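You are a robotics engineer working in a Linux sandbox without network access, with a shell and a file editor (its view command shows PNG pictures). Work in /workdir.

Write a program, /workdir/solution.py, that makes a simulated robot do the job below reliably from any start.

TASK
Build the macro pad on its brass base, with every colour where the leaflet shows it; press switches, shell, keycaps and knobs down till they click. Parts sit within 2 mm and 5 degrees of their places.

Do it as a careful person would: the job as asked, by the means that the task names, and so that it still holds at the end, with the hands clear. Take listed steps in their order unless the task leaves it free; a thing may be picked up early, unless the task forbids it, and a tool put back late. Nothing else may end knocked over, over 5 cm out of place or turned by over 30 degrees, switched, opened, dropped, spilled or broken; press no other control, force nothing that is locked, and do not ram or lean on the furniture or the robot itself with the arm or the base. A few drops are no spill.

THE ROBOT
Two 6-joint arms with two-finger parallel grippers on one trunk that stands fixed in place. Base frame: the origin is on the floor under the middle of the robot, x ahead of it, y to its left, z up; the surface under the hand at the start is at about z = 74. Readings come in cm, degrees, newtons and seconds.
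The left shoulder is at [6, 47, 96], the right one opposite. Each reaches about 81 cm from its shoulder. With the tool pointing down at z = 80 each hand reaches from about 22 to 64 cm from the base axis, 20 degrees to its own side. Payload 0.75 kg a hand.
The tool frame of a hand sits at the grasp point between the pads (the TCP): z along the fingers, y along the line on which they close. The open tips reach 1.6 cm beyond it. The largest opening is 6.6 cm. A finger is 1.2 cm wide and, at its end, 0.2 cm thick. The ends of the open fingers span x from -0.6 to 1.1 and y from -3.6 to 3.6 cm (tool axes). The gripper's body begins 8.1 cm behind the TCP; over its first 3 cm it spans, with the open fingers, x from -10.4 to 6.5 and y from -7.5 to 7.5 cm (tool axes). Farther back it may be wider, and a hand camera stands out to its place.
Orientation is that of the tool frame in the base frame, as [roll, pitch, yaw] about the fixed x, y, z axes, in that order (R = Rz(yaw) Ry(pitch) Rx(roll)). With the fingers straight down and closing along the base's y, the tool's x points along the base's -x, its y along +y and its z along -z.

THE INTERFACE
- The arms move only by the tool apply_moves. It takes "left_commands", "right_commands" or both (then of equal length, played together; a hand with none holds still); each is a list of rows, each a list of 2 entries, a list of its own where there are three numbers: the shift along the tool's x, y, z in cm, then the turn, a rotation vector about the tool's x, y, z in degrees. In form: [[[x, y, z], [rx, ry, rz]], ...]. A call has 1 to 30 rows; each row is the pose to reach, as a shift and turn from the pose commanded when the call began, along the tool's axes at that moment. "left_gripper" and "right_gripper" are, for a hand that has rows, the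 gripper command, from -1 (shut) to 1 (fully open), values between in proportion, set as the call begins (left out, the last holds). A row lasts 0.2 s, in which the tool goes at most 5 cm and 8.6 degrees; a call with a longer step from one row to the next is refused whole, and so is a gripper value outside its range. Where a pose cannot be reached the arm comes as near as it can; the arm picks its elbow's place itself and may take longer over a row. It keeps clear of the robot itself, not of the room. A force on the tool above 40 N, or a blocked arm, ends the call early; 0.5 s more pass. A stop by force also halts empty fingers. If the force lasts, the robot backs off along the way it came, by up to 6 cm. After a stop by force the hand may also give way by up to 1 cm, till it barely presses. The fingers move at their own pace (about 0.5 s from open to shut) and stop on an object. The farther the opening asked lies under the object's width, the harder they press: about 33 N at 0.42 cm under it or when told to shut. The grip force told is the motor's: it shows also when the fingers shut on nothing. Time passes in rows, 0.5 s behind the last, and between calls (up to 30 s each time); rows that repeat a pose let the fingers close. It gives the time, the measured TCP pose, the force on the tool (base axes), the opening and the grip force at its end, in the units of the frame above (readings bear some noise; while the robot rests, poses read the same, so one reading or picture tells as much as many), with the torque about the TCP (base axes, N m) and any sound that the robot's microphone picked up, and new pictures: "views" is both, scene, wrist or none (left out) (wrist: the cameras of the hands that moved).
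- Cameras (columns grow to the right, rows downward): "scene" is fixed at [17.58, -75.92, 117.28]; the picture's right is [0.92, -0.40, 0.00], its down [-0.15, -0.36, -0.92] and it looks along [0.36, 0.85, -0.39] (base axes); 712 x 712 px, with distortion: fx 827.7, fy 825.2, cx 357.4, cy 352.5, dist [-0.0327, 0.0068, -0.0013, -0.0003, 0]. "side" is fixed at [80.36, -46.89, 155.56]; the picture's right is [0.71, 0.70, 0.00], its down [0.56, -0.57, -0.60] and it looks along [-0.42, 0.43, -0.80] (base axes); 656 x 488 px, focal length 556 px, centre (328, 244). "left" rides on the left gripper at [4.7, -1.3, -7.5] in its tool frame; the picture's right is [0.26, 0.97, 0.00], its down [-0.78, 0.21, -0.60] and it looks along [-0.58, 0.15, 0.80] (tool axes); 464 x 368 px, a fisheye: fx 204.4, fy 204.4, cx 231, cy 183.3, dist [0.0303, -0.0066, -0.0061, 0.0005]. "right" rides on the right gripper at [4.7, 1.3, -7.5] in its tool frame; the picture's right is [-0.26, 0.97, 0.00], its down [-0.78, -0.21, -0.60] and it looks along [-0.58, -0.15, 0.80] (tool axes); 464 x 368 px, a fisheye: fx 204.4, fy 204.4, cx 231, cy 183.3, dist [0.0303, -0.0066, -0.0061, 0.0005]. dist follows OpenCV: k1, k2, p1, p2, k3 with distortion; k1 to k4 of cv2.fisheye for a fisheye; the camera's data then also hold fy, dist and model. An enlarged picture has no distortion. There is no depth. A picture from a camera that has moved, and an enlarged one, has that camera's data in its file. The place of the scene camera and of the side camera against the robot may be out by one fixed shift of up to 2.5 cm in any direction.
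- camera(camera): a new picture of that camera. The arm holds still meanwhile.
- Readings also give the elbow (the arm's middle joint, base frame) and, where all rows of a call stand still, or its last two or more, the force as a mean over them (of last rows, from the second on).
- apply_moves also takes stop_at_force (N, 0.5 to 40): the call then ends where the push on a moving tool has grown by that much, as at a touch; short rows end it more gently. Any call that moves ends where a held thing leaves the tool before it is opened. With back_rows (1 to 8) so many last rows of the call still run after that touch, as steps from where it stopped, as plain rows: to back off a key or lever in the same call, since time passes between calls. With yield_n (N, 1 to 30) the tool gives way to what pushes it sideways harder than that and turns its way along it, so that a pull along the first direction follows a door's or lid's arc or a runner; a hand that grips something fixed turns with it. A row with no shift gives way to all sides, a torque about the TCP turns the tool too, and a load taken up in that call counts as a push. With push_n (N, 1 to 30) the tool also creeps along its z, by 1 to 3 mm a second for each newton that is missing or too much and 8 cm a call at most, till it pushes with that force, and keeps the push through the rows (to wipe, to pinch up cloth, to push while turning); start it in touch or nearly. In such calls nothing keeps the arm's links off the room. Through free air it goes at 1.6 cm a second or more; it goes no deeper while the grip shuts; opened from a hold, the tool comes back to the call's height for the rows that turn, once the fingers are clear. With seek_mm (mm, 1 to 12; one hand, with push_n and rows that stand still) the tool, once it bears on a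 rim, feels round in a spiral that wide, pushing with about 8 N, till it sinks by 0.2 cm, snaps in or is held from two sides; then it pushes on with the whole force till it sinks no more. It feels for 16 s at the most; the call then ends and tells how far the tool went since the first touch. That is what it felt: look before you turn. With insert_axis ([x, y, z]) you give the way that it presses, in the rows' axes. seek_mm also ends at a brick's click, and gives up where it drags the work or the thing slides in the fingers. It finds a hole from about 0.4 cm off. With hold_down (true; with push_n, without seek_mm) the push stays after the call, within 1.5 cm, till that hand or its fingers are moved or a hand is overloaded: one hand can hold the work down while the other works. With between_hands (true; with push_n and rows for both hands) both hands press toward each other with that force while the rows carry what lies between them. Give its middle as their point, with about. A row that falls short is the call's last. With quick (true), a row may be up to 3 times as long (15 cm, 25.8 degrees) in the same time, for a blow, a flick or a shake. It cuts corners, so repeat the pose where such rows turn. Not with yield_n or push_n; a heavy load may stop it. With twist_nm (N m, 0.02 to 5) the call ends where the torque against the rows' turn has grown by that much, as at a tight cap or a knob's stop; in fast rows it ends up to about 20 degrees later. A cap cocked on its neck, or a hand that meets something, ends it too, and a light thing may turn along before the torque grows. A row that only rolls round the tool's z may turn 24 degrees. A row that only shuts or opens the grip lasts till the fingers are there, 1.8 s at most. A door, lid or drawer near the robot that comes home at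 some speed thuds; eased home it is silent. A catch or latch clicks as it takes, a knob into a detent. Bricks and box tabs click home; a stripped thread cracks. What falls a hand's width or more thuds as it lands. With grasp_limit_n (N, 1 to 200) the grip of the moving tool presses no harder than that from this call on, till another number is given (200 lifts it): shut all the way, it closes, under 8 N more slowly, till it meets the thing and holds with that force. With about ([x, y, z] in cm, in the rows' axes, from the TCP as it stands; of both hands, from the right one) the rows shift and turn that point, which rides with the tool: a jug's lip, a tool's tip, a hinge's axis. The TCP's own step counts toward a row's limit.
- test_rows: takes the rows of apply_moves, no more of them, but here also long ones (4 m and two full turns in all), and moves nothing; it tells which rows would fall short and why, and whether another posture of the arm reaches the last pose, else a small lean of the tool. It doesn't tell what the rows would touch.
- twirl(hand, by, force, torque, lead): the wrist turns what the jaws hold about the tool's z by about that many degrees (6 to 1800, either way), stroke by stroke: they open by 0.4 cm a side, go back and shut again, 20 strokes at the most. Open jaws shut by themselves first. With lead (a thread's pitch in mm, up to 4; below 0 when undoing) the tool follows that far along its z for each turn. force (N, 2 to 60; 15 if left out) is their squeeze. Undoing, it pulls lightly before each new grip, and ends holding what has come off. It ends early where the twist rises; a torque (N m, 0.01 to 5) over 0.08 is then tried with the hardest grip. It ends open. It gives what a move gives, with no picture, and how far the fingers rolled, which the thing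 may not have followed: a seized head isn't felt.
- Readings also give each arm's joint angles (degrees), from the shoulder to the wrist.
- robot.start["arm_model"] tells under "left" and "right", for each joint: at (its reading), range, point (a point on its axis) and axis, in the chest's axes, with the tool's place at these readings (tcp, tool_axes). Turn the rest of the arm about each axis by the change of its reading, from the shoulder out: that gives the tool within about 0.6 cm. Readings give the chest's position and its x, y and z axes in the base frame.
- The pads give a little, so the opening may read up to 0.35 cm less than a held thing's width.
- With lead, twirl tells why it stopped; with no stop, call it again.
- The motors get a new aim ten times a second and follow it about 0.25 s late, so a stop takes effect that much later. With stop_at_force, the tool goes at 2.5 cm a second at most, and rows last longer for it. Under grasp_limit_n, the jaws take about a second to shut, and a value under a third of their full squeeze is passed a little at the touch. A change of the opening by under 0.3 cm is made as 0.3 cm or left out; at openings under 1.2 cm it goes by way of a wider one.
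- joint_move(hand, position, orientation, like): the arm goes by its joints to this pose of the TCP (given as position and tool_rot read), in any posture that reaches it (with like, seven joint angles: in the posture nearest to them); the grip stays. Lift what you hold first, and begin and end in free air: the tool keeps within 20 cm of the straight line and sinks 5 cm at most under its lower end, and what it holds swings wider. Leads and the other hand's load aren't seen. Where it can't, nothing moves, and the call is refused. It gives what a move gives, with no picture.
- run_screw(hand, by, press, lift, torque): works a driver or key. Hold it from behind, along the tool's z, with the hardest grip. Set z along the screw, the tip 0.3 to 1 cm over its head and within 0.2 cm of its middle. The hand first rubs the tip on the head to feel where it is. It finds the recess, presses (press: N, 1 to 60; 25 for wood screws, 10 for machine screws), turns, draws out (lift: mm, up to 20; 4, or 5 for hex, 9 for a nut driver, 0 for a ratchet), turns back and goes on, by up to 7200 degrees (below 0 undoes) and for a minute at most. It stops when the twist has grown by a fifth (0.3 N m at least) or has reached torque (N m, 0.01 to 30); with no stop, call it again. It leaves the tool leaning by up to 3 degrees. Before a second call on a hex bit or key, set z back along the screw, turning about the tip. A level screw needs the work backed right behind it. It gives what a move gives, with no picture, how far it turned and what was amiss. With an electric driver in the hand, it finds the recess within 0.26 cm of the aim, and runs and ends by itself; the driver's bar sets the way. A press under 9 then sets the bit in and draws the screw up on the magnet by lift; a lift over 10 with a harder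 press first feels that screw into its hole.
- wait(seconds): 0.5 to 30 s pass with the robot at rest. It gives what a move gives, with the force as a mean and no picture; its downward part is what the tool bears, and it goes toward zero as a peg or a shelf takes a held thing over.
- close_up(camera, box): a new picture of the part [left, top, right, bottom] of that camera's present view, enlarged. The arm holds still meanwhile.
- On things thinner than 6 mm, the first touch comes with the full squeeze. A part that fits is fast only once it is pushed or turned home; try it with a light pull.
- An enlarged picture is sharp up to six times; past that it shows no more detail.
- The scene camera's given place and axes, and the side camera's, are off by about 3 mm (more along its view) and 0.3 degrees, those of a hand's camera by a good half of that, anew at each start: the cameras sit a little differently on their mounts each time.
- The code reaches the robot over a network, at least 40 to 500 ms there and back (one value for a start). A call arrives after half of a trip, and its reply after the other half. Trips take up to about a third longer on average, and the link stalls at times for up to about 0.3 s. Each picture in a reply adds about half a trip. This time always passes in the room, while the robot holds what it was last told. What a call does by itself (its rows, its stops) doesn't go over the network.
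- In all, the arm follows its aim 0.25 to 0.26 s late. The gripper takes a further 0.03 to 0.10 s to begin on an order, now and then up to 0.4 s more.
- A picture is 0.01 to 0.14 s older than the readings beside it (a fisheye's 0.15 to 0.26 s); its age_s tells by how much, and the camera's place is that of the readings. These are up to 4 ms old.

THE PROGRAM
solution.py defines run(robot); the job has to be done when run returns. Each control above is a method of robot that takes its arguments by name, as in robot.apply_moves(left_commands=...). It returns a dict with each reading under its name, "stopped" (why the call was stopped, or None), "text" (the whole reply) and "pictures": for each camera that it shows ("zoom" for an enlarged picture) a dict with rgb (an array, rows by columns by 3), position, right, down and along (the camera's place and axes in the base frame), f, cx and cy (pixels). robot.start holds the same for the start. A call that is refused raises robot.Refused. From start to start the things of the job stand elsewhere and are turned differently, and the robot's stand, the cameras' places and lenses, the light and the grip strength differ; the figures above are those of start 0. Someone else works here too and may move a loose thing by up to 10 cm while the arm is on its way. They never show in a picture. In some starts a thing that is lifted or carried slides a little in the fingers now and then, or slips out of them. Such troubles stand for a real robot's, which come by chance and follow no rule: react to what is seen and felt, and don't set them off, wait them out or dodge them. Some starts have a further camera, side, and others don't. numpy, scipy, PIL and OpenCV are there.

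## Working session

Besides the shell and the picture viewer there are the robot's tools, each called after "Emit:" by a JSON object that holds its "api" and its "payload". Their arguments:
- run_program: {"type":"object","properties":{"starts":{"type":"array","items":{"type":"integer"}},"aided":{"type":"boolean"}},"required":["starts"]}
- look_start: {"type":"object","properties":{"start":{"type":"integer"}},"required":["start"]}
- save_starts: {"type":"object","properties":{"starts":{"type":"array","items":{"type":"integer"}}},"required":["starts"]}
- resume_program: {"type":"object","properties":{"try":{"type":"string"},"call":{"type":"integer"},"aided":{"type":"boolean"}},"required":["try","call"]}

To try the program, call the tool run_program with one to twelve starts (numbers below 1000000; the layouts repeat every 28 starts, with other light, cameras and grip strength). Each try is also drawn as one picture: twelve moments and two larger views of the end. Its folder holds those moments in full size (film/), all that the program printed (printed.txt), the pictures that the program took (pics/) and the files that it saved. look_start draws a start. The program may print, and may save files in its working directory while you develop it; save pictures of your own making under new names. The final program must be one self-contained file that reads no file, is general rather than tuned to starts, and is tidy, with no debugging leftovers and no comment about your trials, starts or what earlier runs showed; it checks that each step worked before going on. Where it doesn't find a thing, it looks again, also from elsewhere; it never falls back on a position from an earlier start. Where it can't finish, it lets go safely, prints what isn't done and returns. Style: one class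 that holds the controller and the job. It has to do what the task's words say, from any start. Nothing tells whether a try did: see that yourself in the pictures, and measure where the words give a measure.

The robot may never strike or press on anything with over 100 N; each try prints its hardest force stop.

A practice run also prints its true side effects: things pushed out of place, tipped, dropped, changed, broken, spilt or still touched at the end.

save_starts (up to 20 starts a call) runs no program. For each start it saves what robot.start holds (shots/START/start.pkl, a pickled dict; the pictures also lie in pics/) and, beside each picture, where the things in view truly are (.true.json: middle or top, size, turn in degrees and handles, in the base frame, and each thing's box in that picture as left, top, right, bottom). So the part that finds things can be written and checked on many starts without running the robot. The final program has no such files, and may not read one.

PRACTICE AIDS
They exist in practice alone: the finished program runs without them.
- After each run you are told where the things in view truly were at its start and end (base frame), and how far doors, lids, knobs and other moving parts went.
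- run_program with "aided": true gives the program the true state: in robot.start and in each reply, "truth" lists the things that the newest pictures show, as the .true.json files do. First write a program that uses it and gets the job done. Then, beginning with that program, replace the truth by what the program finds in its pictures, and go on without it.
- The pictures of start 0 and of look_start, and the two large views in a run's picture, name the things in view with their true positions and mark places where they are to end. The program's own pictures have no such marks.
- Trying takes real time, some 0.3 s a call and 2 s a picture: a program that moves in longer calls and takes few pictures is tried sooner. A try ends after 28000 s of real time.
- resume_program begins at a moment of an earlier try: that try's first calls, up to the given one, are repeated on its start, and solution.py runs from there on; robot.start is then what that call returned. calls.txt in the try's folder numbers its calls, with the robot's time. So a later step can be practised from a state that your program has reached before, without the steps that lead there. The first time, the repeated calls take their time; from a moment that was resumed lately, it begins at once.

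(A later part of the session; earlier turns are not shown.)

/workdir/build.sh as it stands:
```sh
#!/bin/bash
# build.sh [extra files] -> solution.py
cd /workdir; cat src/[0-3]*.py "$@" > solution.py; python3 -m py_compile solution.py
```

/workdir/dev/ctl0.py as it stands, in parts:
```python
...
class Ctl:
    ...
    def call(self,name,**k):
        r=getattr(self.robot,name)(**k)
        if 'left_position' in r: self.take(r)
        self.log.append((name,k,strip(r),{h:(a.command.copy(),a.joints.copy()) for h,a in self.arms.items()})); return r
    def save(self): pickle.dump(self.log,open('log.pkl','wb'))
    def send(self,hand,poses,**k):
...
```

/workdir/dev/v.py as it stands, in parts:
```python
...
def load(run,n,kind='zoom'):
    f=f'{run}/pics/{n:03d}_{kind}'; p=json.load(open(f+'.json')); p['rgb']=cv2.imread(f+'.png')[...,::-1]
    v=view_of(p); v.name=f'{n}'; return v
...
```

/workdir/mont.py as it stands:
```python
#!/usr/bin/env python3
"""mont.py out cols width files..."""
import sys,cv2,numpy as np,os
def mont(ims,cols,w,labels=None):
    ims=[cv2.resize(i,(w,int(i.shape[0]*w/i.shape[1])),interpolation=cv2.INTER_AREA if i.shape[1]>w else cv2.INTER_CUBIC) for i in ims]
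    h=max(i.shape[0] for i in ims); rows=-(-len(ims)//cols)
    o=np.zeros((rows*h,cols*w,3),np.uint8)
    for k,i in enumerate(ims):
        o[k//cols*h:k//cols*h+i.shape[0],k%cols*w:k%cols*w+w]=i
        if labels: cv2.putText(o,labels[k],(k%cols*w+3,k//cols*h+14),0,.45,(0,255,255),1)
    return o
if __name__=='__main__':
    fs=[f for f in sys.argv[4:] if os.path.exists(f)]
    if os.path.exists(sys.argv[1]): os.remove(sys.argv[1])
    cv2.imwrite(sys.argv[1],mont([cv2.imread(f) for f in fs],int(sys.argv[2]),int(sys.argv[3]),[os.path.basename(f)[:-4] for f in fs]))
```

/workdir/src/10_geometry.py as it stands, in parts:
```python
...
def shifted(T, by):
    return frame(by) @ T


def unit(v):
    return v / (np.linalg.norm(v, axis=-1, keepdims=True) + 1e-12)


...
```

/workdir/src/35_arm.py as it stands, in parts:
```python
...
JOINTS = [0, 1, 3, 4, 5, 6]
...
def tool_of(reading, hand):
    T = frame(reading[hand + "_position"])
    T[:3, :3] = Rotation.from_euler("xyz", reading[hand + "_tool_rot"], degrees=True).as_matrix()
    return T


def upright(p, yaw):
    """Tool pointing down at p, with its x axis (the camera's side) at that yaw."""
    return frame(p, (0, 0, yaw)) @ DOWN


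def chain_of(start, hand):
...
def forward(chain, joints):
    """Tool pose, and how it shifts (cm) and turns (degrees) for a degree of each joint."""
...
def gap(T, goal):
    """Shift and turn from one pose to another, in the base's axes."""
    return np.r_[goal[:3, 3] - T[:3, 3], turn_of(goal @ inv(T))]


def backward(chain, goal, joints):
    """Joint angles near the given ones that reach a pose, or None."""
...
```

Emit:
{"api": "run_program", "payload": {"starts": [10]}}

```text
start 10: the program ran to its end; ended at 114 s after 105 calls; force stops 2, the hardest at 49 N; side effects: none; picture: runs/011_start10/film.png
truly, at the start (base frame, cm): green pad board middle [55.0, 21.5, 76.4], turned -90.0 degrees; silver pad plate middle [63.1, 21.5, 75.4], turned -90.0 degrees; cream pad shell middle [45.6, 20.9, 76.1], turned -112.0 degrees; teal pad switch middle [56.1, -35.8, 75.8], turned -91.0 degrees; orange pad switch middle [56.4, -23.2, 75.8], turned -91.0 degrees; purple pad switch middle [56.1, -40.0, 75.8], turned -91.0 degrees; pink pad switch middle [56.3, -27.4, 75.8], turned -91.0 degrees; white pad switch middle [56.2, -31.6, 75.8], turned -91.0 degrees; red pad keycap middle [51.3, -27.1, 75.0], turned -91.0 degrees; yellow pad keycap middle [51.0, -40.3, 75.0], turned -91.0 degrees; green pad keycap middle [51.2, -31.5, 75.0], turned -91.0 degrees; blue pad keycap middle [51.4, -22.7, 75.0], turned -91.0 degrees; grey pad keycap middle [51.1, -35.9, 75.0], turned -91.0 degrees; gold pad knob middle [46.2, -34.8, 75.1], turned -91.0 degrees; silver pad knob middle [46.3, -27.8, 75.1], turned -91.0 degrees; brass pad base middle [49.0, -5.0, 75.1], turned -90.0 degrees
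truly, at the end (base frame, cm): green pad board middle [55.0, 21.5, 76.4], turned -90.0 degrees; silver pad plate middle [63.1, 21.5, 75.4], turned -90.0 degrees; cream pad shell middle [45.6, 20.9, 76.1], turned -112.0 degrees; teal pad switch middle [56.1, -35.8, 75.8], turned -91.0 degrees; orange pad switch middle [56.4, -23.2, 75.8], turned -91.0 degrees; purple pad switch middle [56.1, -40.0, 75.8], turned -91.0 degrees; pink pad switch middle [56.3, -27.4, 75.8], turned -91.0 degrees; white pad switch middle [56.2, -31.6, 75.8], turned -91.0 degrees; red pad keycap middle [51.3, -27.1, 75.0], turned -91.0 degrees; yellow pad keycap middle [51.0, -40.3, 75.0], turned -91.0 degrees; green pad keycap middle [51.2, -31.5, 75.0], turned -91.0 degrees; blue pad keycap middle [51.4, -22.7, 75.0], turned -91.0 degrees; grey pad keycap middle [51.1, -35.9, 75.0], turned -91.0 degrees; gold pad knob middle [46.2, -34.8, 75.1], turned -91.0 degrees; silver pad knob middle [46.3, -27.8, 75.1], turned -91.0 degrees; brass pad base middle [49.0, -5.0, 75.1], turned -90.0 degrees
19  0.09  0.2  -0.1   0.  ] [-0.07  0.2  -0.59  0.01  0.17 -0.08]
[-0.04 -0.13 -0.13 -0.1   0.   -0.  ] [-0.02 -0.04  0.37 -0.06 -0.24  0.01]
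[ 0.21  0.12 -0.02  0.2  -0.1   0.  ] [-0.14  0.25 -0.45  0.01 -0.03 -0.15]
[ 0.16  0.18  0.12  0.6  -0.3  -0.  ] [-0.07 -0.13 -0.01  0.03 -0.53 -0.08]
[ 0.08 -0.    0.09  0.1  -0.    0.  ] [-0.09 -0.08 -0.04  0.06  0.03 -0.12]
[ 0.13  0.05 -0.01  0.2  -0.2  -0.  ] [-0.07  0.04 -0.05 -0.09 -0.26 -0.02]
[ 0.06  0.01  0.01  0.2  -0.1  -0.  ] [-0.06 -0.08  0.13  0.01 -0.28 -0.06]
[ 0.03 -0.04 -0.11  0.1   0.1   0.  ] [-0.11  0.06  0.12  0.16 -0.22 -0.19]
[-0.01 -0.25 -0.2  -0.1  -0.1   0.1 ] [-0.07 -0.17  0.77 -0.16 -0.56 -0.09]
[ 0.1  -0.1   0.06  0.    0.1   0.  ] [-0.19 -0.1   0.06  0.11  0.09 -0.24]
[ 0.07 -0.19  0.02 -0.3   0.1   0.  ] [-0.15 -0.07  0.08 -0.07  0.29 -0.11]
[ 0.3   0.06  0.14 -0.   -0.1   0.1 ] [-0.22  0.17 -0.65 -0.1   0.43 -0.27]
[0.02 0.05 0.11 0.   0.   0.  ] [ 0.01 -0.02 -0.2   0.    0.23  0.01]
[[-0.15 -2.24 -0.5   0.59 -0.39 -0.66]
 [ 0.02  0.17  0.58  0.87  0.09 -0.22]]
77.0 [29.89 -3.4  76.8 ] [-1.2, -3.0, 1.8] [-0.08, 0.07, 0.02] [ 0.27  0.08 -0.11  1.01 -0.48 -0.11]
76.5 [29.93 -3.3  76.33] [-0.4, -1.0, 1.9] [-0.13, 0.06, 0.04] [ 0.26  0.06 -0.01  1.   -0.34 -0.11]
76.0 [29.9  -3.38 75.77] [-1.2, -2.8, 2.3] [-0.1, 0.02, 0.03] [ 0.25 -0.05  0.08  1.07 -0.63 -0.16]
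75.5 [29.91 -3.37 75.39] [-2.4, -5.1, 3.9] [-0.04, 0.1, 0.02] [ 0.26  0.06  0.13  1.07 -0.79 -0.16]
75.0 [29.92 -3.36 75.38] [-4.5, -10.3, 11.5] [-0.15, 0.1, 0.0] [ 0.26  0.61  0.15  1.07 -1.36 -0.16]
74.5 [29.93 -3.35 75.38] [-7.5, -14.1, 19.1] [-0.27, 0.13, 0.01] [ 0.27  1.18  0.15  1.07 -1.93 -0.15]
74.0 [29.94 -3.35 75.37] [-10.5, -20.5, 26.3] [-0.41, 0.2, 0.0] [ 0.28  1.76  0.11  1.07 -2.47 -0.14]
STOP stopped in row 2 (right hand): the force on the tool passed its limit at 49 N (the readings are from after the stop); the commanded pose is now the measured one
73.0 [29.79 -3.25 75.38] [1.0, 1.0, 0.9] [-0.06, 0.05, -0.03] [ 0.09  3.02 -0.11  1.01 -3.42 -0.39]
72.0 [29.96 -3.1  75.38] [-2.0, -4.8, 10.4] [-0.26, 0.08, -0.04] [ 0.19  4.31 -0.42  0.98 -3.74 -0.28]
71.0 [30.   -3.09 75.37] [-7.0, -12.3, 27.0] [-0.61, 0.19, -0.07] [ 0.22  5.54 -0.63  0.98 -4.75 -0.34]
STOP stopped in row 2 (right hand): the force on the tool passed its limit at 46 N (the readings are from after the stop); the commanded pose is now the measured one
70.0 [29.96 -3.1  75.38] [-2.7, -2.2, 8.1] [-0.1, -0.02, -0.03] [ 0.19  6.91 -1.1   0.98 -5.66 -0.37]
```

```bash
cd /workdir && cat > tmp/a1.py <<'EOF'
exec(open('dev/v.py').read())
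L=pickle.load(open('runs/011_start10/log.pkl','rb')); ch=chain_of(L[0][2],'right')
rows=[]
for i,(name,k,r,st) in enumerate(L):
    if name!='apply_moves' or 'right_commands' not in k: continue
    cmd,q=st['right']; aim=backward(ch,cmd,q); T,J=forward(ch,q)
    tau=J[:3].T@np.array(r['right_ft_force'])/100/np.radians(1)+J[3:].T@np.array(r['right_wrist_torque'])
    rows.append((i,q,aim,tau,len(k['right_commands']),r['t']))
for a,b in zip(rows,rows[1:]):
    if b[0]>=77 or b[0]<14: print(b[0],b[4],'dq',b[1]-a[1],'lag',b[2]-b[1],'tau',b[3])
EOF
python3 tmp/a1.py
```

```text
3 3 dq [ 0.3   1.59  0.92  0.05 -3.29  0.01] lag [ 0.08  0.3   0.68  0.83 -0.87 -0.38] tau [-0.09 -0.71 -0.61 -0.07 -0.09 -0.02]
5 13 dq [ -1.62   9.91 -13.46   0.24   3.54 -91.42] lag [-0.25  0.29 -0.58  0.52  0.24 -0.51] tau [0.09 0.56 1.82 0.   1.26 0.02]
6 3 dq [-0.19  1.37  1.33  0.08 -3.2  -0.2 ] lag [-0.16  0.3   0.4   0.6  -0.19 -0.46] tau [ 0.22 -0.9  -0.81  0.03 -0.23 -0.02]
8 2 dq [ 0.17  1.98  0.23 -0.01 -1.65 -0.02] lag [ 0.14 -0.08  1.08  0.61 -0.75 -0.44] tau [-0.29 -0.64 -0.65 -0.08 -0.2  -0.  ]
9 3 dq [-0.02  1.09  1.91 -0.   -3.43  0.59] lag [-0.32  0.33  0.34  0.61 -0.1  -0.33] tau [ 0.34 -1.15 -1.03  0.13 -0.28  0.01]
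11 5 dq [10.85 -5.67 -1.53 -0.19  7.62 10.58] lag [ 0.17 -2.15 -0.27  0.81 -0.05 -0.05] tau [ 0.11  1.43  0.94  0.04  0.05 -0.02]
12 3 dq [-0.15  1.41  1.25  0.08 -2.6  -0.16] lag [-0.16  0.14  0.83  0.97 -0.68 -0.6 ] tau [ 0.06 -0.67 -0.54 -0.   -0.11  0.01]
77 7 dq [18.77 -3.36  4.61  0.03 -1.61  9.66] lag [ 0.02  0.18 -0.78  0.88  0.46 -0.4 ] tau [-0.21  0.4   1.61 -0.06  1.06 -0.  ]
78 4 dq [-0.01  2.91  0.37 -0.07 -2.75 -0.37] lag [ 0.04  0.1   0.74  0.95 -0.85 -0.78] tau [-0.33 -0.69 -0.54 -0.13 -0.07 -0.01]
79 2 dq [-0.    0.48 -0.71  0.1   0.28 -0.05] lag [ 0.03  0.03 -0.39  0.85  0.11 -0.16] tau [ 0.26  0.83  1.79  0.1   0.98 -0.  ]
80 2 dq [-0.23  0.04 -0.06  0.01 -0.2  -0.23] lag [-0.12 -2.32  1.22  0.84 -0.81 -0.64] tau [ 0.35 -0.49 -1.72  0.18 -1.06  0.04]
81 2 dq [-0.11  0.28 -0.03 -0.06 -0.16 -0.09] lag [-0.13  0.11 -0.84  0.9   0.54 -0.67] tau [0.18 0.18 1.51 0.12 1.08 0.04]
82 2 dq [-0.02  0.42 -0.55  0.01 -0.09 -0.02] lag [ 0.16 -0.15 -0.02  0.89 -0.73 -0.07] tau [ 0.09  0.57  1.7   0.    1.15 -0.02]
83 2 dq [-0.1   0.09 -0.21  0.03 -0.54 -0.11] lag [-0.08  0.05 -0.46  0.86 -0.23 -0.58] tau [0.1  0.11 0.92 0.01 0.72 0.01]
84 2 dq [-0.05  0.15 -0.27  0.06  0.03 -0.08] lag [ 0.11  0.1  -0.43  0.8  -0.26 -0.1 ] tau [-0.31  0.58  1.68 -0.11  1.07 -0.01]
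85 2 dq [ 0.03  0.01  0.23 -0.09 -0.51  0.07] lag [ 0.09 -2.16  0.68  0.89 -0.5  -0.2 ] tau [ 0.21 -0.28 -1.33  0.06 -0.84 -0.03]
86 2 dq [ 0.06  0.1   0.    0.01 -0.33  0.06] lag [ 0.08  0.15 -0.57  0.88 -0.3  -0.16] tau [-0.28  0.14  1.38 -0.11  1.06 -0.03]
87 2 dq [-0.14  0.1   0.27  0.16 -0.41 -0.22] lag [-0.04  0.06  0.54  0.72 -0.36 -0.47] tau [ 0.2  -0.59 -0.38  0.05 -0.   -0.01]
88 2 dq [ 0.02 -0.22  1.1  -0.16 -0.84  0.  ] lag [ 0.09 -1.95 -0.11  0.88  0.14 -0.13] tau [-0.08 -0.6  -2.12 -0.01 -1.3   0.04]
89 2 dq [-0.21 -0.06  0.2   0.11 -0.09 -0.27] lag [ 0.04  0.22  0.06  0.77 -0.12 -0.42] tau [ 0.22 -0.69 -0.69  0.07 -0.22  0.  ]
90 2 dq [-0.26  0.43 -0.67 -0.07  0.55 -0.22] lag [ 0.    0.19 -0.52  0.84  0.01 -0.55] tau [-0.57  0.53  0.83 -0.15  0.44  0.04]
91 2 dq [ 0.02 -0.5   0.89 -0.1  -0.44 -0.03] lag [ 0.24 -2.29  0.77  0.94 -0.52  0.05] tau [-0.21 -0.15 -1.55 -0.05 -1.05 -0.02]
92 2 dq [ 0.   -0.03  0.04 -0.   -0.01  0.  ] lag [ 0.24 -2.21  0.78  0.94 -0.62  0.05] tau [-0.11  0.25 -1.1  -0.06 -0.84 -0.01]
93 5 dq [ 0.72  0.63  1.01 -0.1  -0.88  0.77] lag [ 0.3   0.1   0.13  1.03  0.09 -0.03] tau [-0.08  0.29  0.68 -0.06  0.33 -0.05]
94 2 dq [ 0.22  1.06  0.03  0.02 -0.29  0.21] lag [ 0.27  0.08 -0.11  1.01 -0.48 -0.11] tau [-0.17 -0.18  0.84 -0.06  0.75 -0.02]
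95 2 dq [ 0.01  0.58 -0.08  0.01 -0.72  0.01] lag [ 0.26  0.06 -0.01  1.   -0.34 -0.11] tau [-0.02 -0.59  0.07 -0.05  0.36 -0.04]
96 2 dq [ 0.01  0.68 -0.08 -0.07 -0.29  0.05] lag [ 0.25 -0.05  0.08  1.07 -0.63 -0.16] tau [-0.12 -0.43  0.67 -0.09  0.71 -0.03]
97 2 dq [-0.    0.46 -0.06 -0.   -0.41 -0.  ] lag [ 0.26  0.06  0.13  1.07 -0.79 -0.16] tau [-0.15 -0.7   1.24 -0.01  1.22 -0.02]
98 2 dq [-0.    0.03 -0.05 -0.    0.01 -0.  ] lag [ 0.26  0.61  0.15  1.07 -1.36 -0.16] tau [-0.5  -3.23  1.58 -0.15  2.46 -0.  ]
99 2 dq [-0.    0.02 -0.05 -0.    0.02 -0.  ] lag [ 0.27  1.18  0.15  1.07 -1.93 -0.15] tau [-0.09 -5.92  1.65 -0.05  3.55 -0.01]
100 2 dq [-0.01  0.02 -0.02 -0.   -0.   -0.01] lag [ 0.28  1.76  0.11  1.07 -2.47 -0.14] tau [-0.32 -7.89  2.7  -0.12  5.14 -0.  ]
101 2 dq [ 0.19 -0.04  0.05  0.06 -0.1   0.25] lag [ 0.09  3.02 -0.11  1.01 -3.42 -0.39] tau [-0.23 -0.65 -0.65 -0.04 -0.19  0.03]
102 2 dq [-0.1  -0.04  0.07  0.02 -0.7  -0.11] lag [ 0.19  4.31 -0.42  0.98 -3.74 -0.28] tau [-0.31 -3.87 -0.34 -0.11  1.31  0.04]
103 2 dq [-0.03  0.06 -0.09  0.    0.04  0.06] lag [ 0.22  5.54 -0.63  0.98 -4.75 -0.34] tau [ 0.05 -9.97 -0.68 -0.03  3.47  0.07]
104 2 dq [ 0.03 -0.06  0.09 -0.   -0.04  0.03] lag [ 0.19  6.91 -1.1   0.98 -5.66 -0.37] tau [ 0.63 -3.31 -0.69  0.18  0.73  0.03]
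105 4 dq [  0.07 -12.21  -5.92  -0.44  19.36  -0.14] lag [-0.1   2.74  3.04  0.56 -7.19 -0.16] tau [0.43 1.01 0.74 0.19 0.07 0.02]
```

```bash
cd /workdir && cat > tmp/a2.py <<'EOF'
exec(open('dev/v.py').read())
from PIL import Image, ImageDraw
def plot(series,name,W=1500,H=150):
    im=Image.new('RGB',(W,H*len(series)),'white'); d=ImageDraw.Draw(im)
    for k,(lab,ys) in enumerate(series):
        ys=np.array(ys,float); lo,hi=np.nanmin(ys),np.nanmax(ys); hi=max(hi,lo+1e-3)
        d.text((2,k*H+2),f'{lab} {lo:.2f}..{hi:.2f}',fill='black'); d.line([(0,k*H),(W,k*H)],fill='grey')
        for y,c in zip(ys,['red','blue','green','orange']):
            pts=[(i*W/len(y),k*H+H-5-(v-lo)/(hi-lo)*(H-20)) for i,v in enumerate(y)]; d.line(pts,fill=c)
            for p in pts: d.ellipse([p[0]-1,p[1]-1,p[0]+1,p[1]+1],fill=c)
    im.save(name)
if __name__=='__main__':
  for run in ('runs/007_start0','runs/008_start3'):
    L=pickle.load(open(run+'/log.pkl','rb')); print(len(L))
  L=pickle.load(open(sys.argv[1]+'/log.pkl','rb'))
  h='right' if sum('right_commands' in l[1] for l in L)>len(L)/3 else 'left'; ch=chain_of(L[0][2],h); Q=[];A=[]
  for name,k,r,st in L:
    if name!='apply_moves' or h+'_commands' not in k: continue
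    q=backward(ch,tool_of(r,h),np.array(r[h+'_joint angles'])[JOINTS]); T=np.eye(4); T[:3,3],T[:3,:3]=st[h]
    Q.append(q); A.append(backward(ch,T,q))
  Q=np.array(Q)[3:];A=np.array(A)[3:]
  plot([(f'j{j}',[A[:,j],Q[:,j]]) for j in range(6)],'tmp/a.png')
EOF
python3 tmp/a2.py runs/008_start3
```

```text
372
65
```

View /workdir/tmp/a.png

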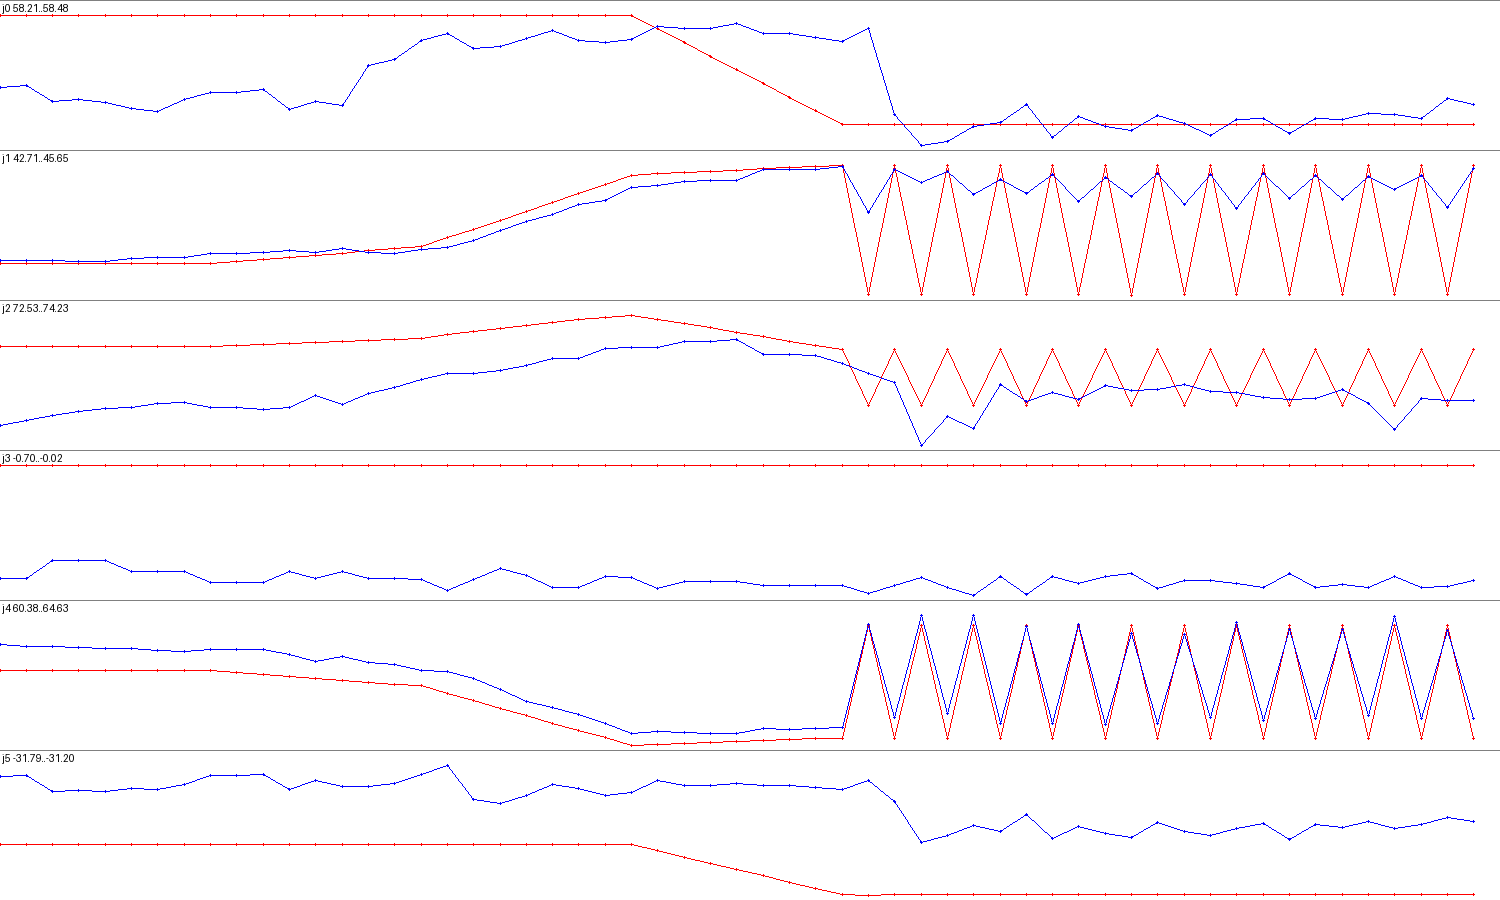

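```bash
cd /workdir && python3 tmp/a2.py runs/007_start0
```

```text
372
65
```

View /workdir/tmp/a.png

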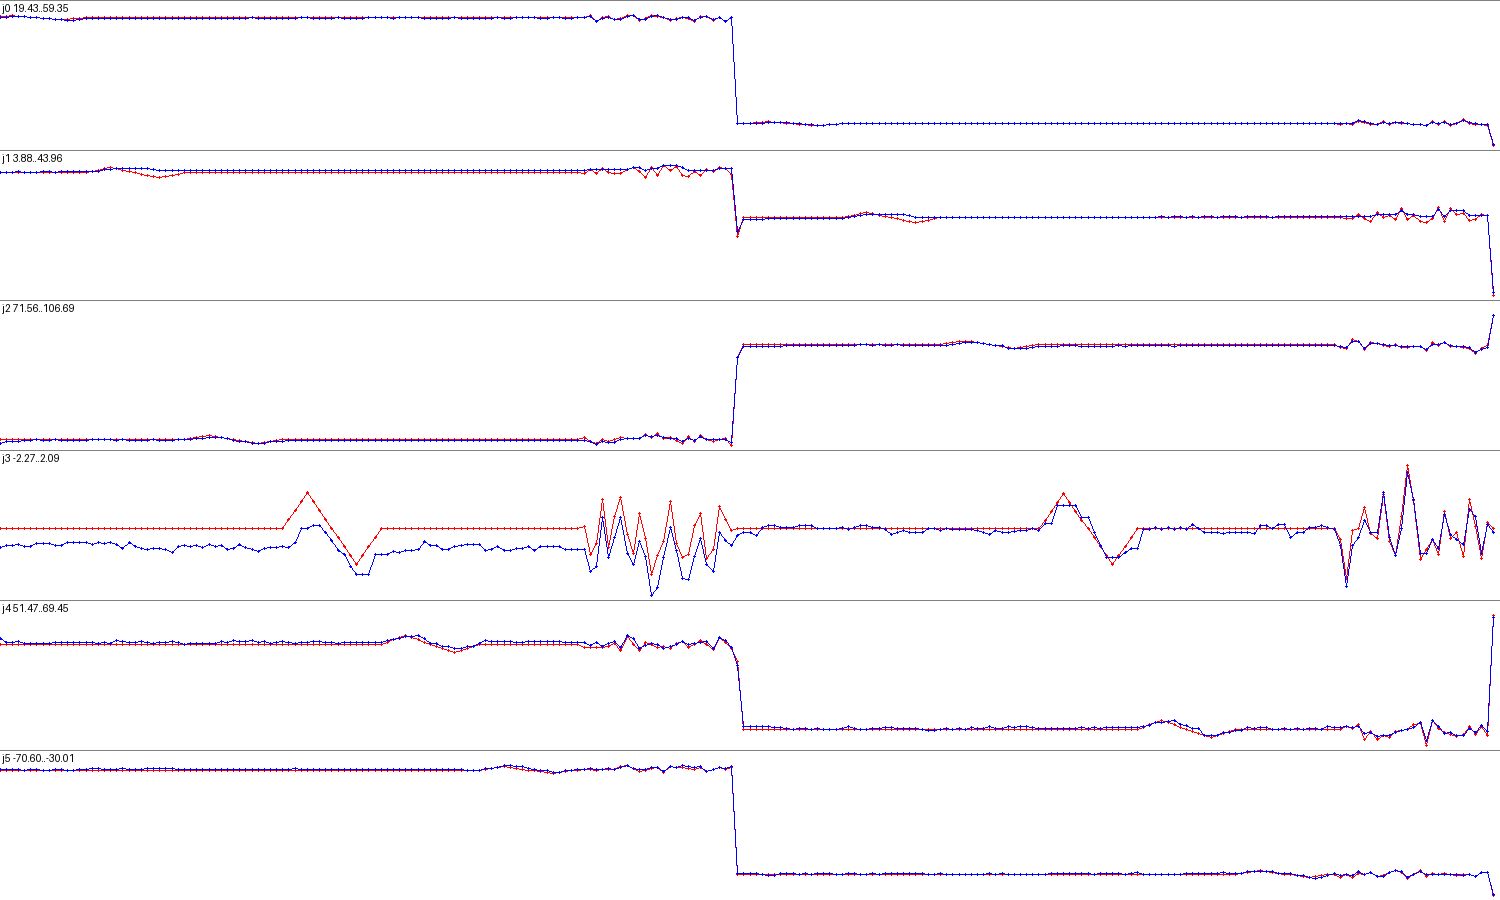

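```bash
cd /workdir && cat >> dev/ctl0.py <<'EOF'
def sync(c,hand,T):
    arm=c.arms[hand]; arm.command=T
    return c.call('joint_move',hand=hand,position=T[:3,3].tolist(),orientation=Rotation.from_matrix(T[:3,:3]).as_euler('xyz',degrees=True).tolist())
EOF
cat > tmp/e2.py <<'EOF'
def run(robot):
    c=Ctl(robot); rng=np.random.default_rng(1); h='right'; arm=c.arms[h]
    sync(c,'left',upright((30,35,92),180))
    try:
        print(sync(c,h,upright((30,-3,88),-90))['text'][:300])
        c.send(h,[upright((30,-3,z),-90) for z in (86,84,83,82,82)])
        for i in range(6): c.send(h,[arm.command])
        aim=backward(arm.chain,arm.command,arm.joints)
        for j in (2,4,0,1):
            for st,n in ((.1,14),(-.1,20 if j!=1 else 0),(-.4,8 if j==1 else 0),(.1 if j!=1 else .3,14)):
                for i in range(n):
                    aim[j]+=st; c.send(h,[forward(arm.chain,aim)[0]])
    finally: c.save()
EOF
./build.sh dev/ctl0.py tmp/e2.py; cat > tmp/a3.py <<'EOF'
__name__='x'; exec(open('tmp/a2.py').read())
L=pickle.load(open(sys.argv[1]+'/log.pkl','rb')); h='right'; ch=chain_of(L[0][2],h); Q=[];A=[];R=[]
for name,k,r,st in L:
    if name!='apply_moves' or h+'_commands' not in k: continue
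    Q.append(st[h][1]); A.append(backward(ch,st[h][0],st[h][1])); R.append(np.array(r[h+'_joint angles'])[JOINTS])
Q=np.array(Q);A=np.array(A);R=np.array(R)
plot([(f'j{j}',[A[:,j],Q[:,j],R[:,j]]) for j in range(5)],'tmp/a.png',H=200)
EOF
```

```text
(no output)
```

Emit:
{"api": "run_program", "payload": {"starts": [10]}}

```text
start 10: the program ran to its end; ended at 154 s after 189 calls; force stops 0; side effects: none; picture: runs/012_start10/film.png
truly, at the start (base frame, cm): green pad board middle [55.0, 21.5, 76.4], turned -90.0 degrees; silver pad plate middle [63.1, 21.5, 75.4], turned -90.0 degrees; cream pad shell middle [45.6, 20.9, 76.1], turned -112.0 degrees; teal pad switch middle [56.1, -35.8, 75.8], turned -91.0 degrees; orange pad switch middle [56.4, -23.2, 75.8], turned -91.0 degrees; purple pad switch middle [56.1, -40.0, 75.8], turned -91.0 degrees; pink pad switch middle [56.3, -27.4, 75.8], turned -91.0 degrees; white pad switch middle [56.2, -31.6, 75.8], turned -91.0 degrees; red pad keycap middle [51.3, -27.1, 75.0], turned -91.0 degrees; yellow pad keycap middle [51.0, -40.3, 75.0], turned -91.0 degrees; green pad keycap middle [51.2, -31.5, 75.0], turned -91.0 degrees; blue pad keycap middle [51.4, -22.7, 75.0], turned -91.0 degrees; grey pad keycap middle [51.1, -35.9, 75.0], turned -91.0 degrees; gold pad knob middle [46.2, -34.8, 75.1], turned -91.0 degrees; silver pad knob middle [46.3, -27.8, 75.1], turned -91.0 degrees; brass pad base middle [49.0, -5.0, 75.1], turned -90.0 degrees
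truly, at the end (base frame, cm): green pad board middle [55.0, 21.5, 76.4], turned -90.0 degrees; silver pad plate middle [63.1, 21.5, 75.4], turned -90.0 degrees; cream pad shell middle [45.6, 20.9, 76.1], turned -112.0 degrees; teal pad switch middle [56.1, -35.8, 75.8], turned -91.0 degrees; orange pad switch middle [56.4, -23.2, 75.8], turned -91.0 degrees; purple pad switch middle [56.1, -40.0, 75.8], turned -91.0 degrees; pink pad switch middle [56.3, -27.4, 75.8], turned -91.0 degrees; white pad switch middle [56.2, -31.6, 75.8], turned -91.0 degrees; red pad keycap middle [51.3, -27.1, 75.0], turned -91.0 degrees; yellow pad keycap middle [51.0, -40.3, 75.0], turned -91.0 degrees; green pad keycap middle [51.2, -31.5, 75.0], turned -91.0 degrees; blue pad keycap middle [51.4, -22.7, 75.0], turned -91.0 degrees; grey pad keycap middle [51.1, -35.9, 75.0], turned -91.0 degrees; gold pad knob middle [46.2, -34.8, 75.1], turned -91.0 degrees; silver pad knob middle [46.3, -27.8, 75.1], turned -91.0 degrees; brass pad base middle [49.0, -5.0, 75.1], turned -90.0 degrees
t: 4.0
left_position: [29.84, 34.98, 91.39]
left_tool_rot: [179.3, -1.4, -180.0]
left_ft_force: [2.6, -0.8, -0.1]
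left_wrist_torque: [-0.03, 0.11, 0.04]
left_gripper_width: 6.59
left_grip_force: 0.1
left_joint angles: [26.8, -8.6, 0.0, 129.1, 0.0, 61.1, 26.7]
left_elbow: [7.19, 46.4, 126.6]
right_po
```

```bash
cd /workdir && python3 tmp/a3.py $(ls -d runs/* | tail -1)
```

```text
(no output)
```

View /workdir/tmp/a.png

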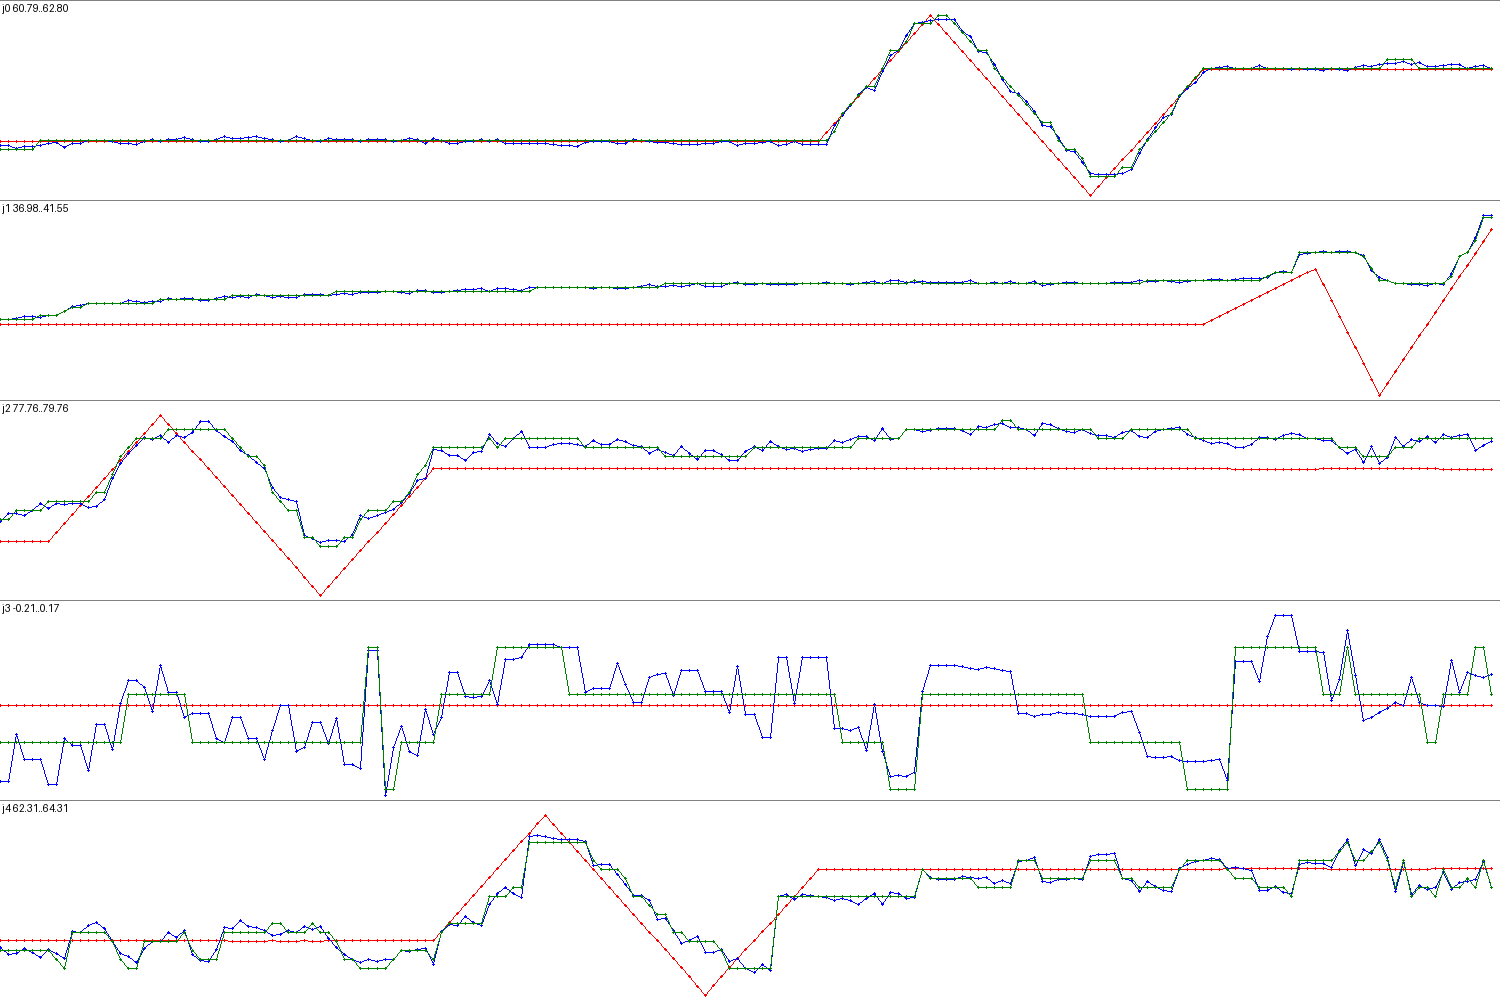

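```bash
cd /workdir && cat > tmp/e3.py <<'EOF'
HALF=np.array([.11,1.2,.3,.15,.27,.2])
def run(robot):
    c=Ctl(robot); rng=np.random.default_rng(1); h='right'; arm=c.arms[h]
    sync(c,'left',upright((30,35,92),180))
    sync(c,h,upright((30,-3,88),-90))
    u=unit(np.array([24,44,0.])); v=np.array([-u[1],u[0],0])
    def trial(name,comp,rows,hold,gain,size,dither=0,drop=.2):
        E=[]; centre=np.array([-.06,-1.1,-.3,0,0,0]); way=np.ones(6)
        for rep in range(4):
            c.send(h,[upright((30,-3,z),-90) for z in (84,86,85,84,83,82.5,82.5)])
            G=upright(arm.tool[:3,3],-90)
            for i in range(8):
                G=shifted(G,np.r_[rng.normal(size=2)*size,-drop]); G[2,3]=arm.tool[2,3]-drop
                q=backward(arm.chain,G,arm.joints); d=q-arm.joints
                way=np.clip(d/.1,-1,1); way[1]=1
                lag=way*HALF*np.where(np.arange(6)==1,1,comp)
                aim=q+centre+lag; a0=backward(arm.chain,arm.command,q)
                qs=[a0+(aim-a0)*(k+1)/rows for k in range(rows)]
                if dither: qs+=[aim+np.array([.5,0,1,1,1,1])*dither*s for s in (1,-.75,.5,-.25,0)]
                c.send(h,[forward(arm.chain,x)[0] for x in qs+[aim]*hold])
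                centre+=gain*(q-arm.joints); e=gap(G,arm.tool)
                if i or rep: E.append([e[:3]@u,e[:3]@v,e[2],e[3:]@v])
        E=np.array(E)*[10,10,10,1]; print(f'{name:28s} rms',np.sqrt((E**2).mean(0)),'max',np.abs(E).max(0),'mean',E.mean(0))
    try:
        trial('comp1 r1 g.3',1,1,0,.3,.15)
        trial('comp0 r1 g.3',0,1,0,.3,.15)
        trial('comp.5 r1 g.3',.5,1,0,.3,.15)
        trial('comp.5 r5 g.3',.5,5,0,.3,.15)
        trial('comp.5 r1 h4 g.3',.5,1,4,.3,.15)
        trial('dither.6',0,1,0,.3,.15,.6)
        trial('dither1',0,1,0,.3,.15,1)
        trial('straight c0 r1',0,1,0,.3,0)
        trial('straight c.5 r1',.5,1,0,.3,0)
        trial('straight c0 r4',0,4,0,.3,0)
        trial('straight c0 r1 .05',0,1,0,.3,0,drop=.07)
        trial('straight c0 r2 .6',0,2,0,.3,0,drop=.5)
    finally: c.save()
EOF
./build.sh dev/ctl0.py tmp/e3.py
```

```text
(no output)
```

Emit:
{"api": "run_program", "payload": {"starts": [10]}}

```text
start 10: the program ran to its end; ended at 550 s after 434 calls; force stops 0; side effects: none; picture: runs/013_start10/film.png
truly, at the start (base frame, cm): green pad board middle [55.0, 21.5, 76.4], turned -90.0 degrees; silver pad plate middle [63.1, 21.5, 75.4], turned -90.0 degrees; cream pad shell middle [45.6, 20.9, 76.1], turned -112.0 degrees; teal pad switch middle [56.1, -35.8, 75.8], turned -91.0 degrees; orange pad switch middle [56.4, -23.2, 75.8], turned -91.0 degrees; purple pad switch middle [56.1, -40.0, 75.8], turned -91.0 degrees; pink pad switch middle [56.3, -27.4, 75.8], turned -91.0 degrees; white pad switch middle [56.2, -31.6, 75.8], turned -91.0 degrees; red pad keycap middle [51.3, -27.1, 75.0], turned -91.0 degrees; yellow pad keycap middle [51.0, -40.3, 75.0], turned -91.0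 degrees; green pad keycap middle [51.2, -31.5, 75.0], turned -91.0 degrees; blue pad keycap middle [51.4, -22.7, 75.0], turned -91.0 degrees; grey pad keycap middle [51.1, -35.9, 75.0], turned -91.0 degrees; gold pad knob middle [46.2, -34.8, 75.1], turned -91.0 degrees; silver pad knob middle [46.3, -27.8, 75.1], turned -91.0 degrees; brass pad base middle [49.0, -5.0, 75.1], turned -90.0 degrees
truly, at the end (base frame, cm): green pad board middle [55.0, 21.5, 76.4], turned -90.0 degrees; silver pad plate middle [63.1, 21.5, 75.4], turned -90.0 degrees; cream pad shell middle [45.6, 20.9, 76.1], turned -112.0 degrees; teal pad switch middle [56.1, -35.8, 75.8], turned -91.0 degrees; orange pad switch middle [56.4, -23.2, 75.8], turned -91.0 degrees; purple pad switch middle [56.1, -40.0, 75.8], turned -91.0 degrees; pink pad switch middle [56.3, -27.4, 75.8], turned -91.0 degrees; white pad switch middle [56.2, -31.6, 75.8], turned -91.0 degrees; red pad keycap middle [51.3, -27.1, 75.0], turned -91.0 degrees; yellow pad keycap middle [51.0, -40.3, 75.0], turned -91.0 degrees; green pad keycap middle [51.2, -31.5, 75.0], turned -91.0 degrees; blue pad keycap middle [51.4, -22.7, 75.0], turned -91.0 degrees; grey pad keycap middle [51.1, -35.9, 75.0], turned -91.0 degrees; gold pad knob middle [46.2, -34.8, 75.1], turned -91.0 degrees; silver pad knob middle [46.3, -27.8, 75.1], turned -91.0 degrees; brass pad base middle [49.0, -5.0, 75.1], turned -90.0 degrees
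comp1 r1 g.3                 rms [0.92 0.56 1.47 0.2 ] max [2.25 1.41 3.1  0.45] mean [-0.03 -0.07 -0.35  0.02]
comp0 r1 g.3                 rms [1.49 1.1  1.49 0.33] max [3.43 2.36 3.4  0.72] mean [-0.   -0.11 -0.25  0.03]
comp.5 r1 g.3                rms [1.31 1.05 1.16 0.27] max [2.78 2.37 3.   0.45] mean [-0.17 -0.02 -0.46  0.05]
comp.5 r5 g.3                rms [0.96 0.88 1.33 0.2 ] max [3.77 1.61 3.7  0.53] mean [-0.04 -0.08 -0.31  0.03]
comp.5 r1 h4 g.3             rms [0.97 0.83 1.4  0.2 ] max [2.28 1.48 3.4  0.45] mean [-0.2  -0.09 -0.55  0.06]
dither.6                     rms [0.8  0.56 1.2  0.21] max [1.93 1.04 2.9  0.49] mean [-0.2  -0.02 -0.44  0.06]
dither1                      rms [0.95 0.56 1.85 0.25] max [2.26 1.26 4.9  0.62] mean [-0.19  0.04 -0.44  0.06]
straight c0 r1               rms [0.7  0.23 0.8  0.21] max [1.75 0.47 2.   0.49] mean [ 0.01 -0.12 -0.18  0.03]
straight c.5 r1              rms [0.63 0.44 0.99 0.21] max [1.76 1.18 3.2  0.53] mean [-0.17 -0.05 -0.35  0.03]
straight c0 r4               rms [0.75 0.48 1.12 0.26] max [1.96 1.2  3.   0.62] mean [-0.04 -0.09 -0.21  0.01]
straight c0 r1 .05           rms [0.69 0.28 0.94 0.16] max [1.56 0.54 3.2  0.58] mean [-0.13 -0.1  -0.32  0.03]
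straight c0 r2 .6            rms [1.06 0.44 1.15 0.26] max [4.25 0.84 3.1  1.08] mean [-0.01 -0.01 -0.2   0.  ]
```

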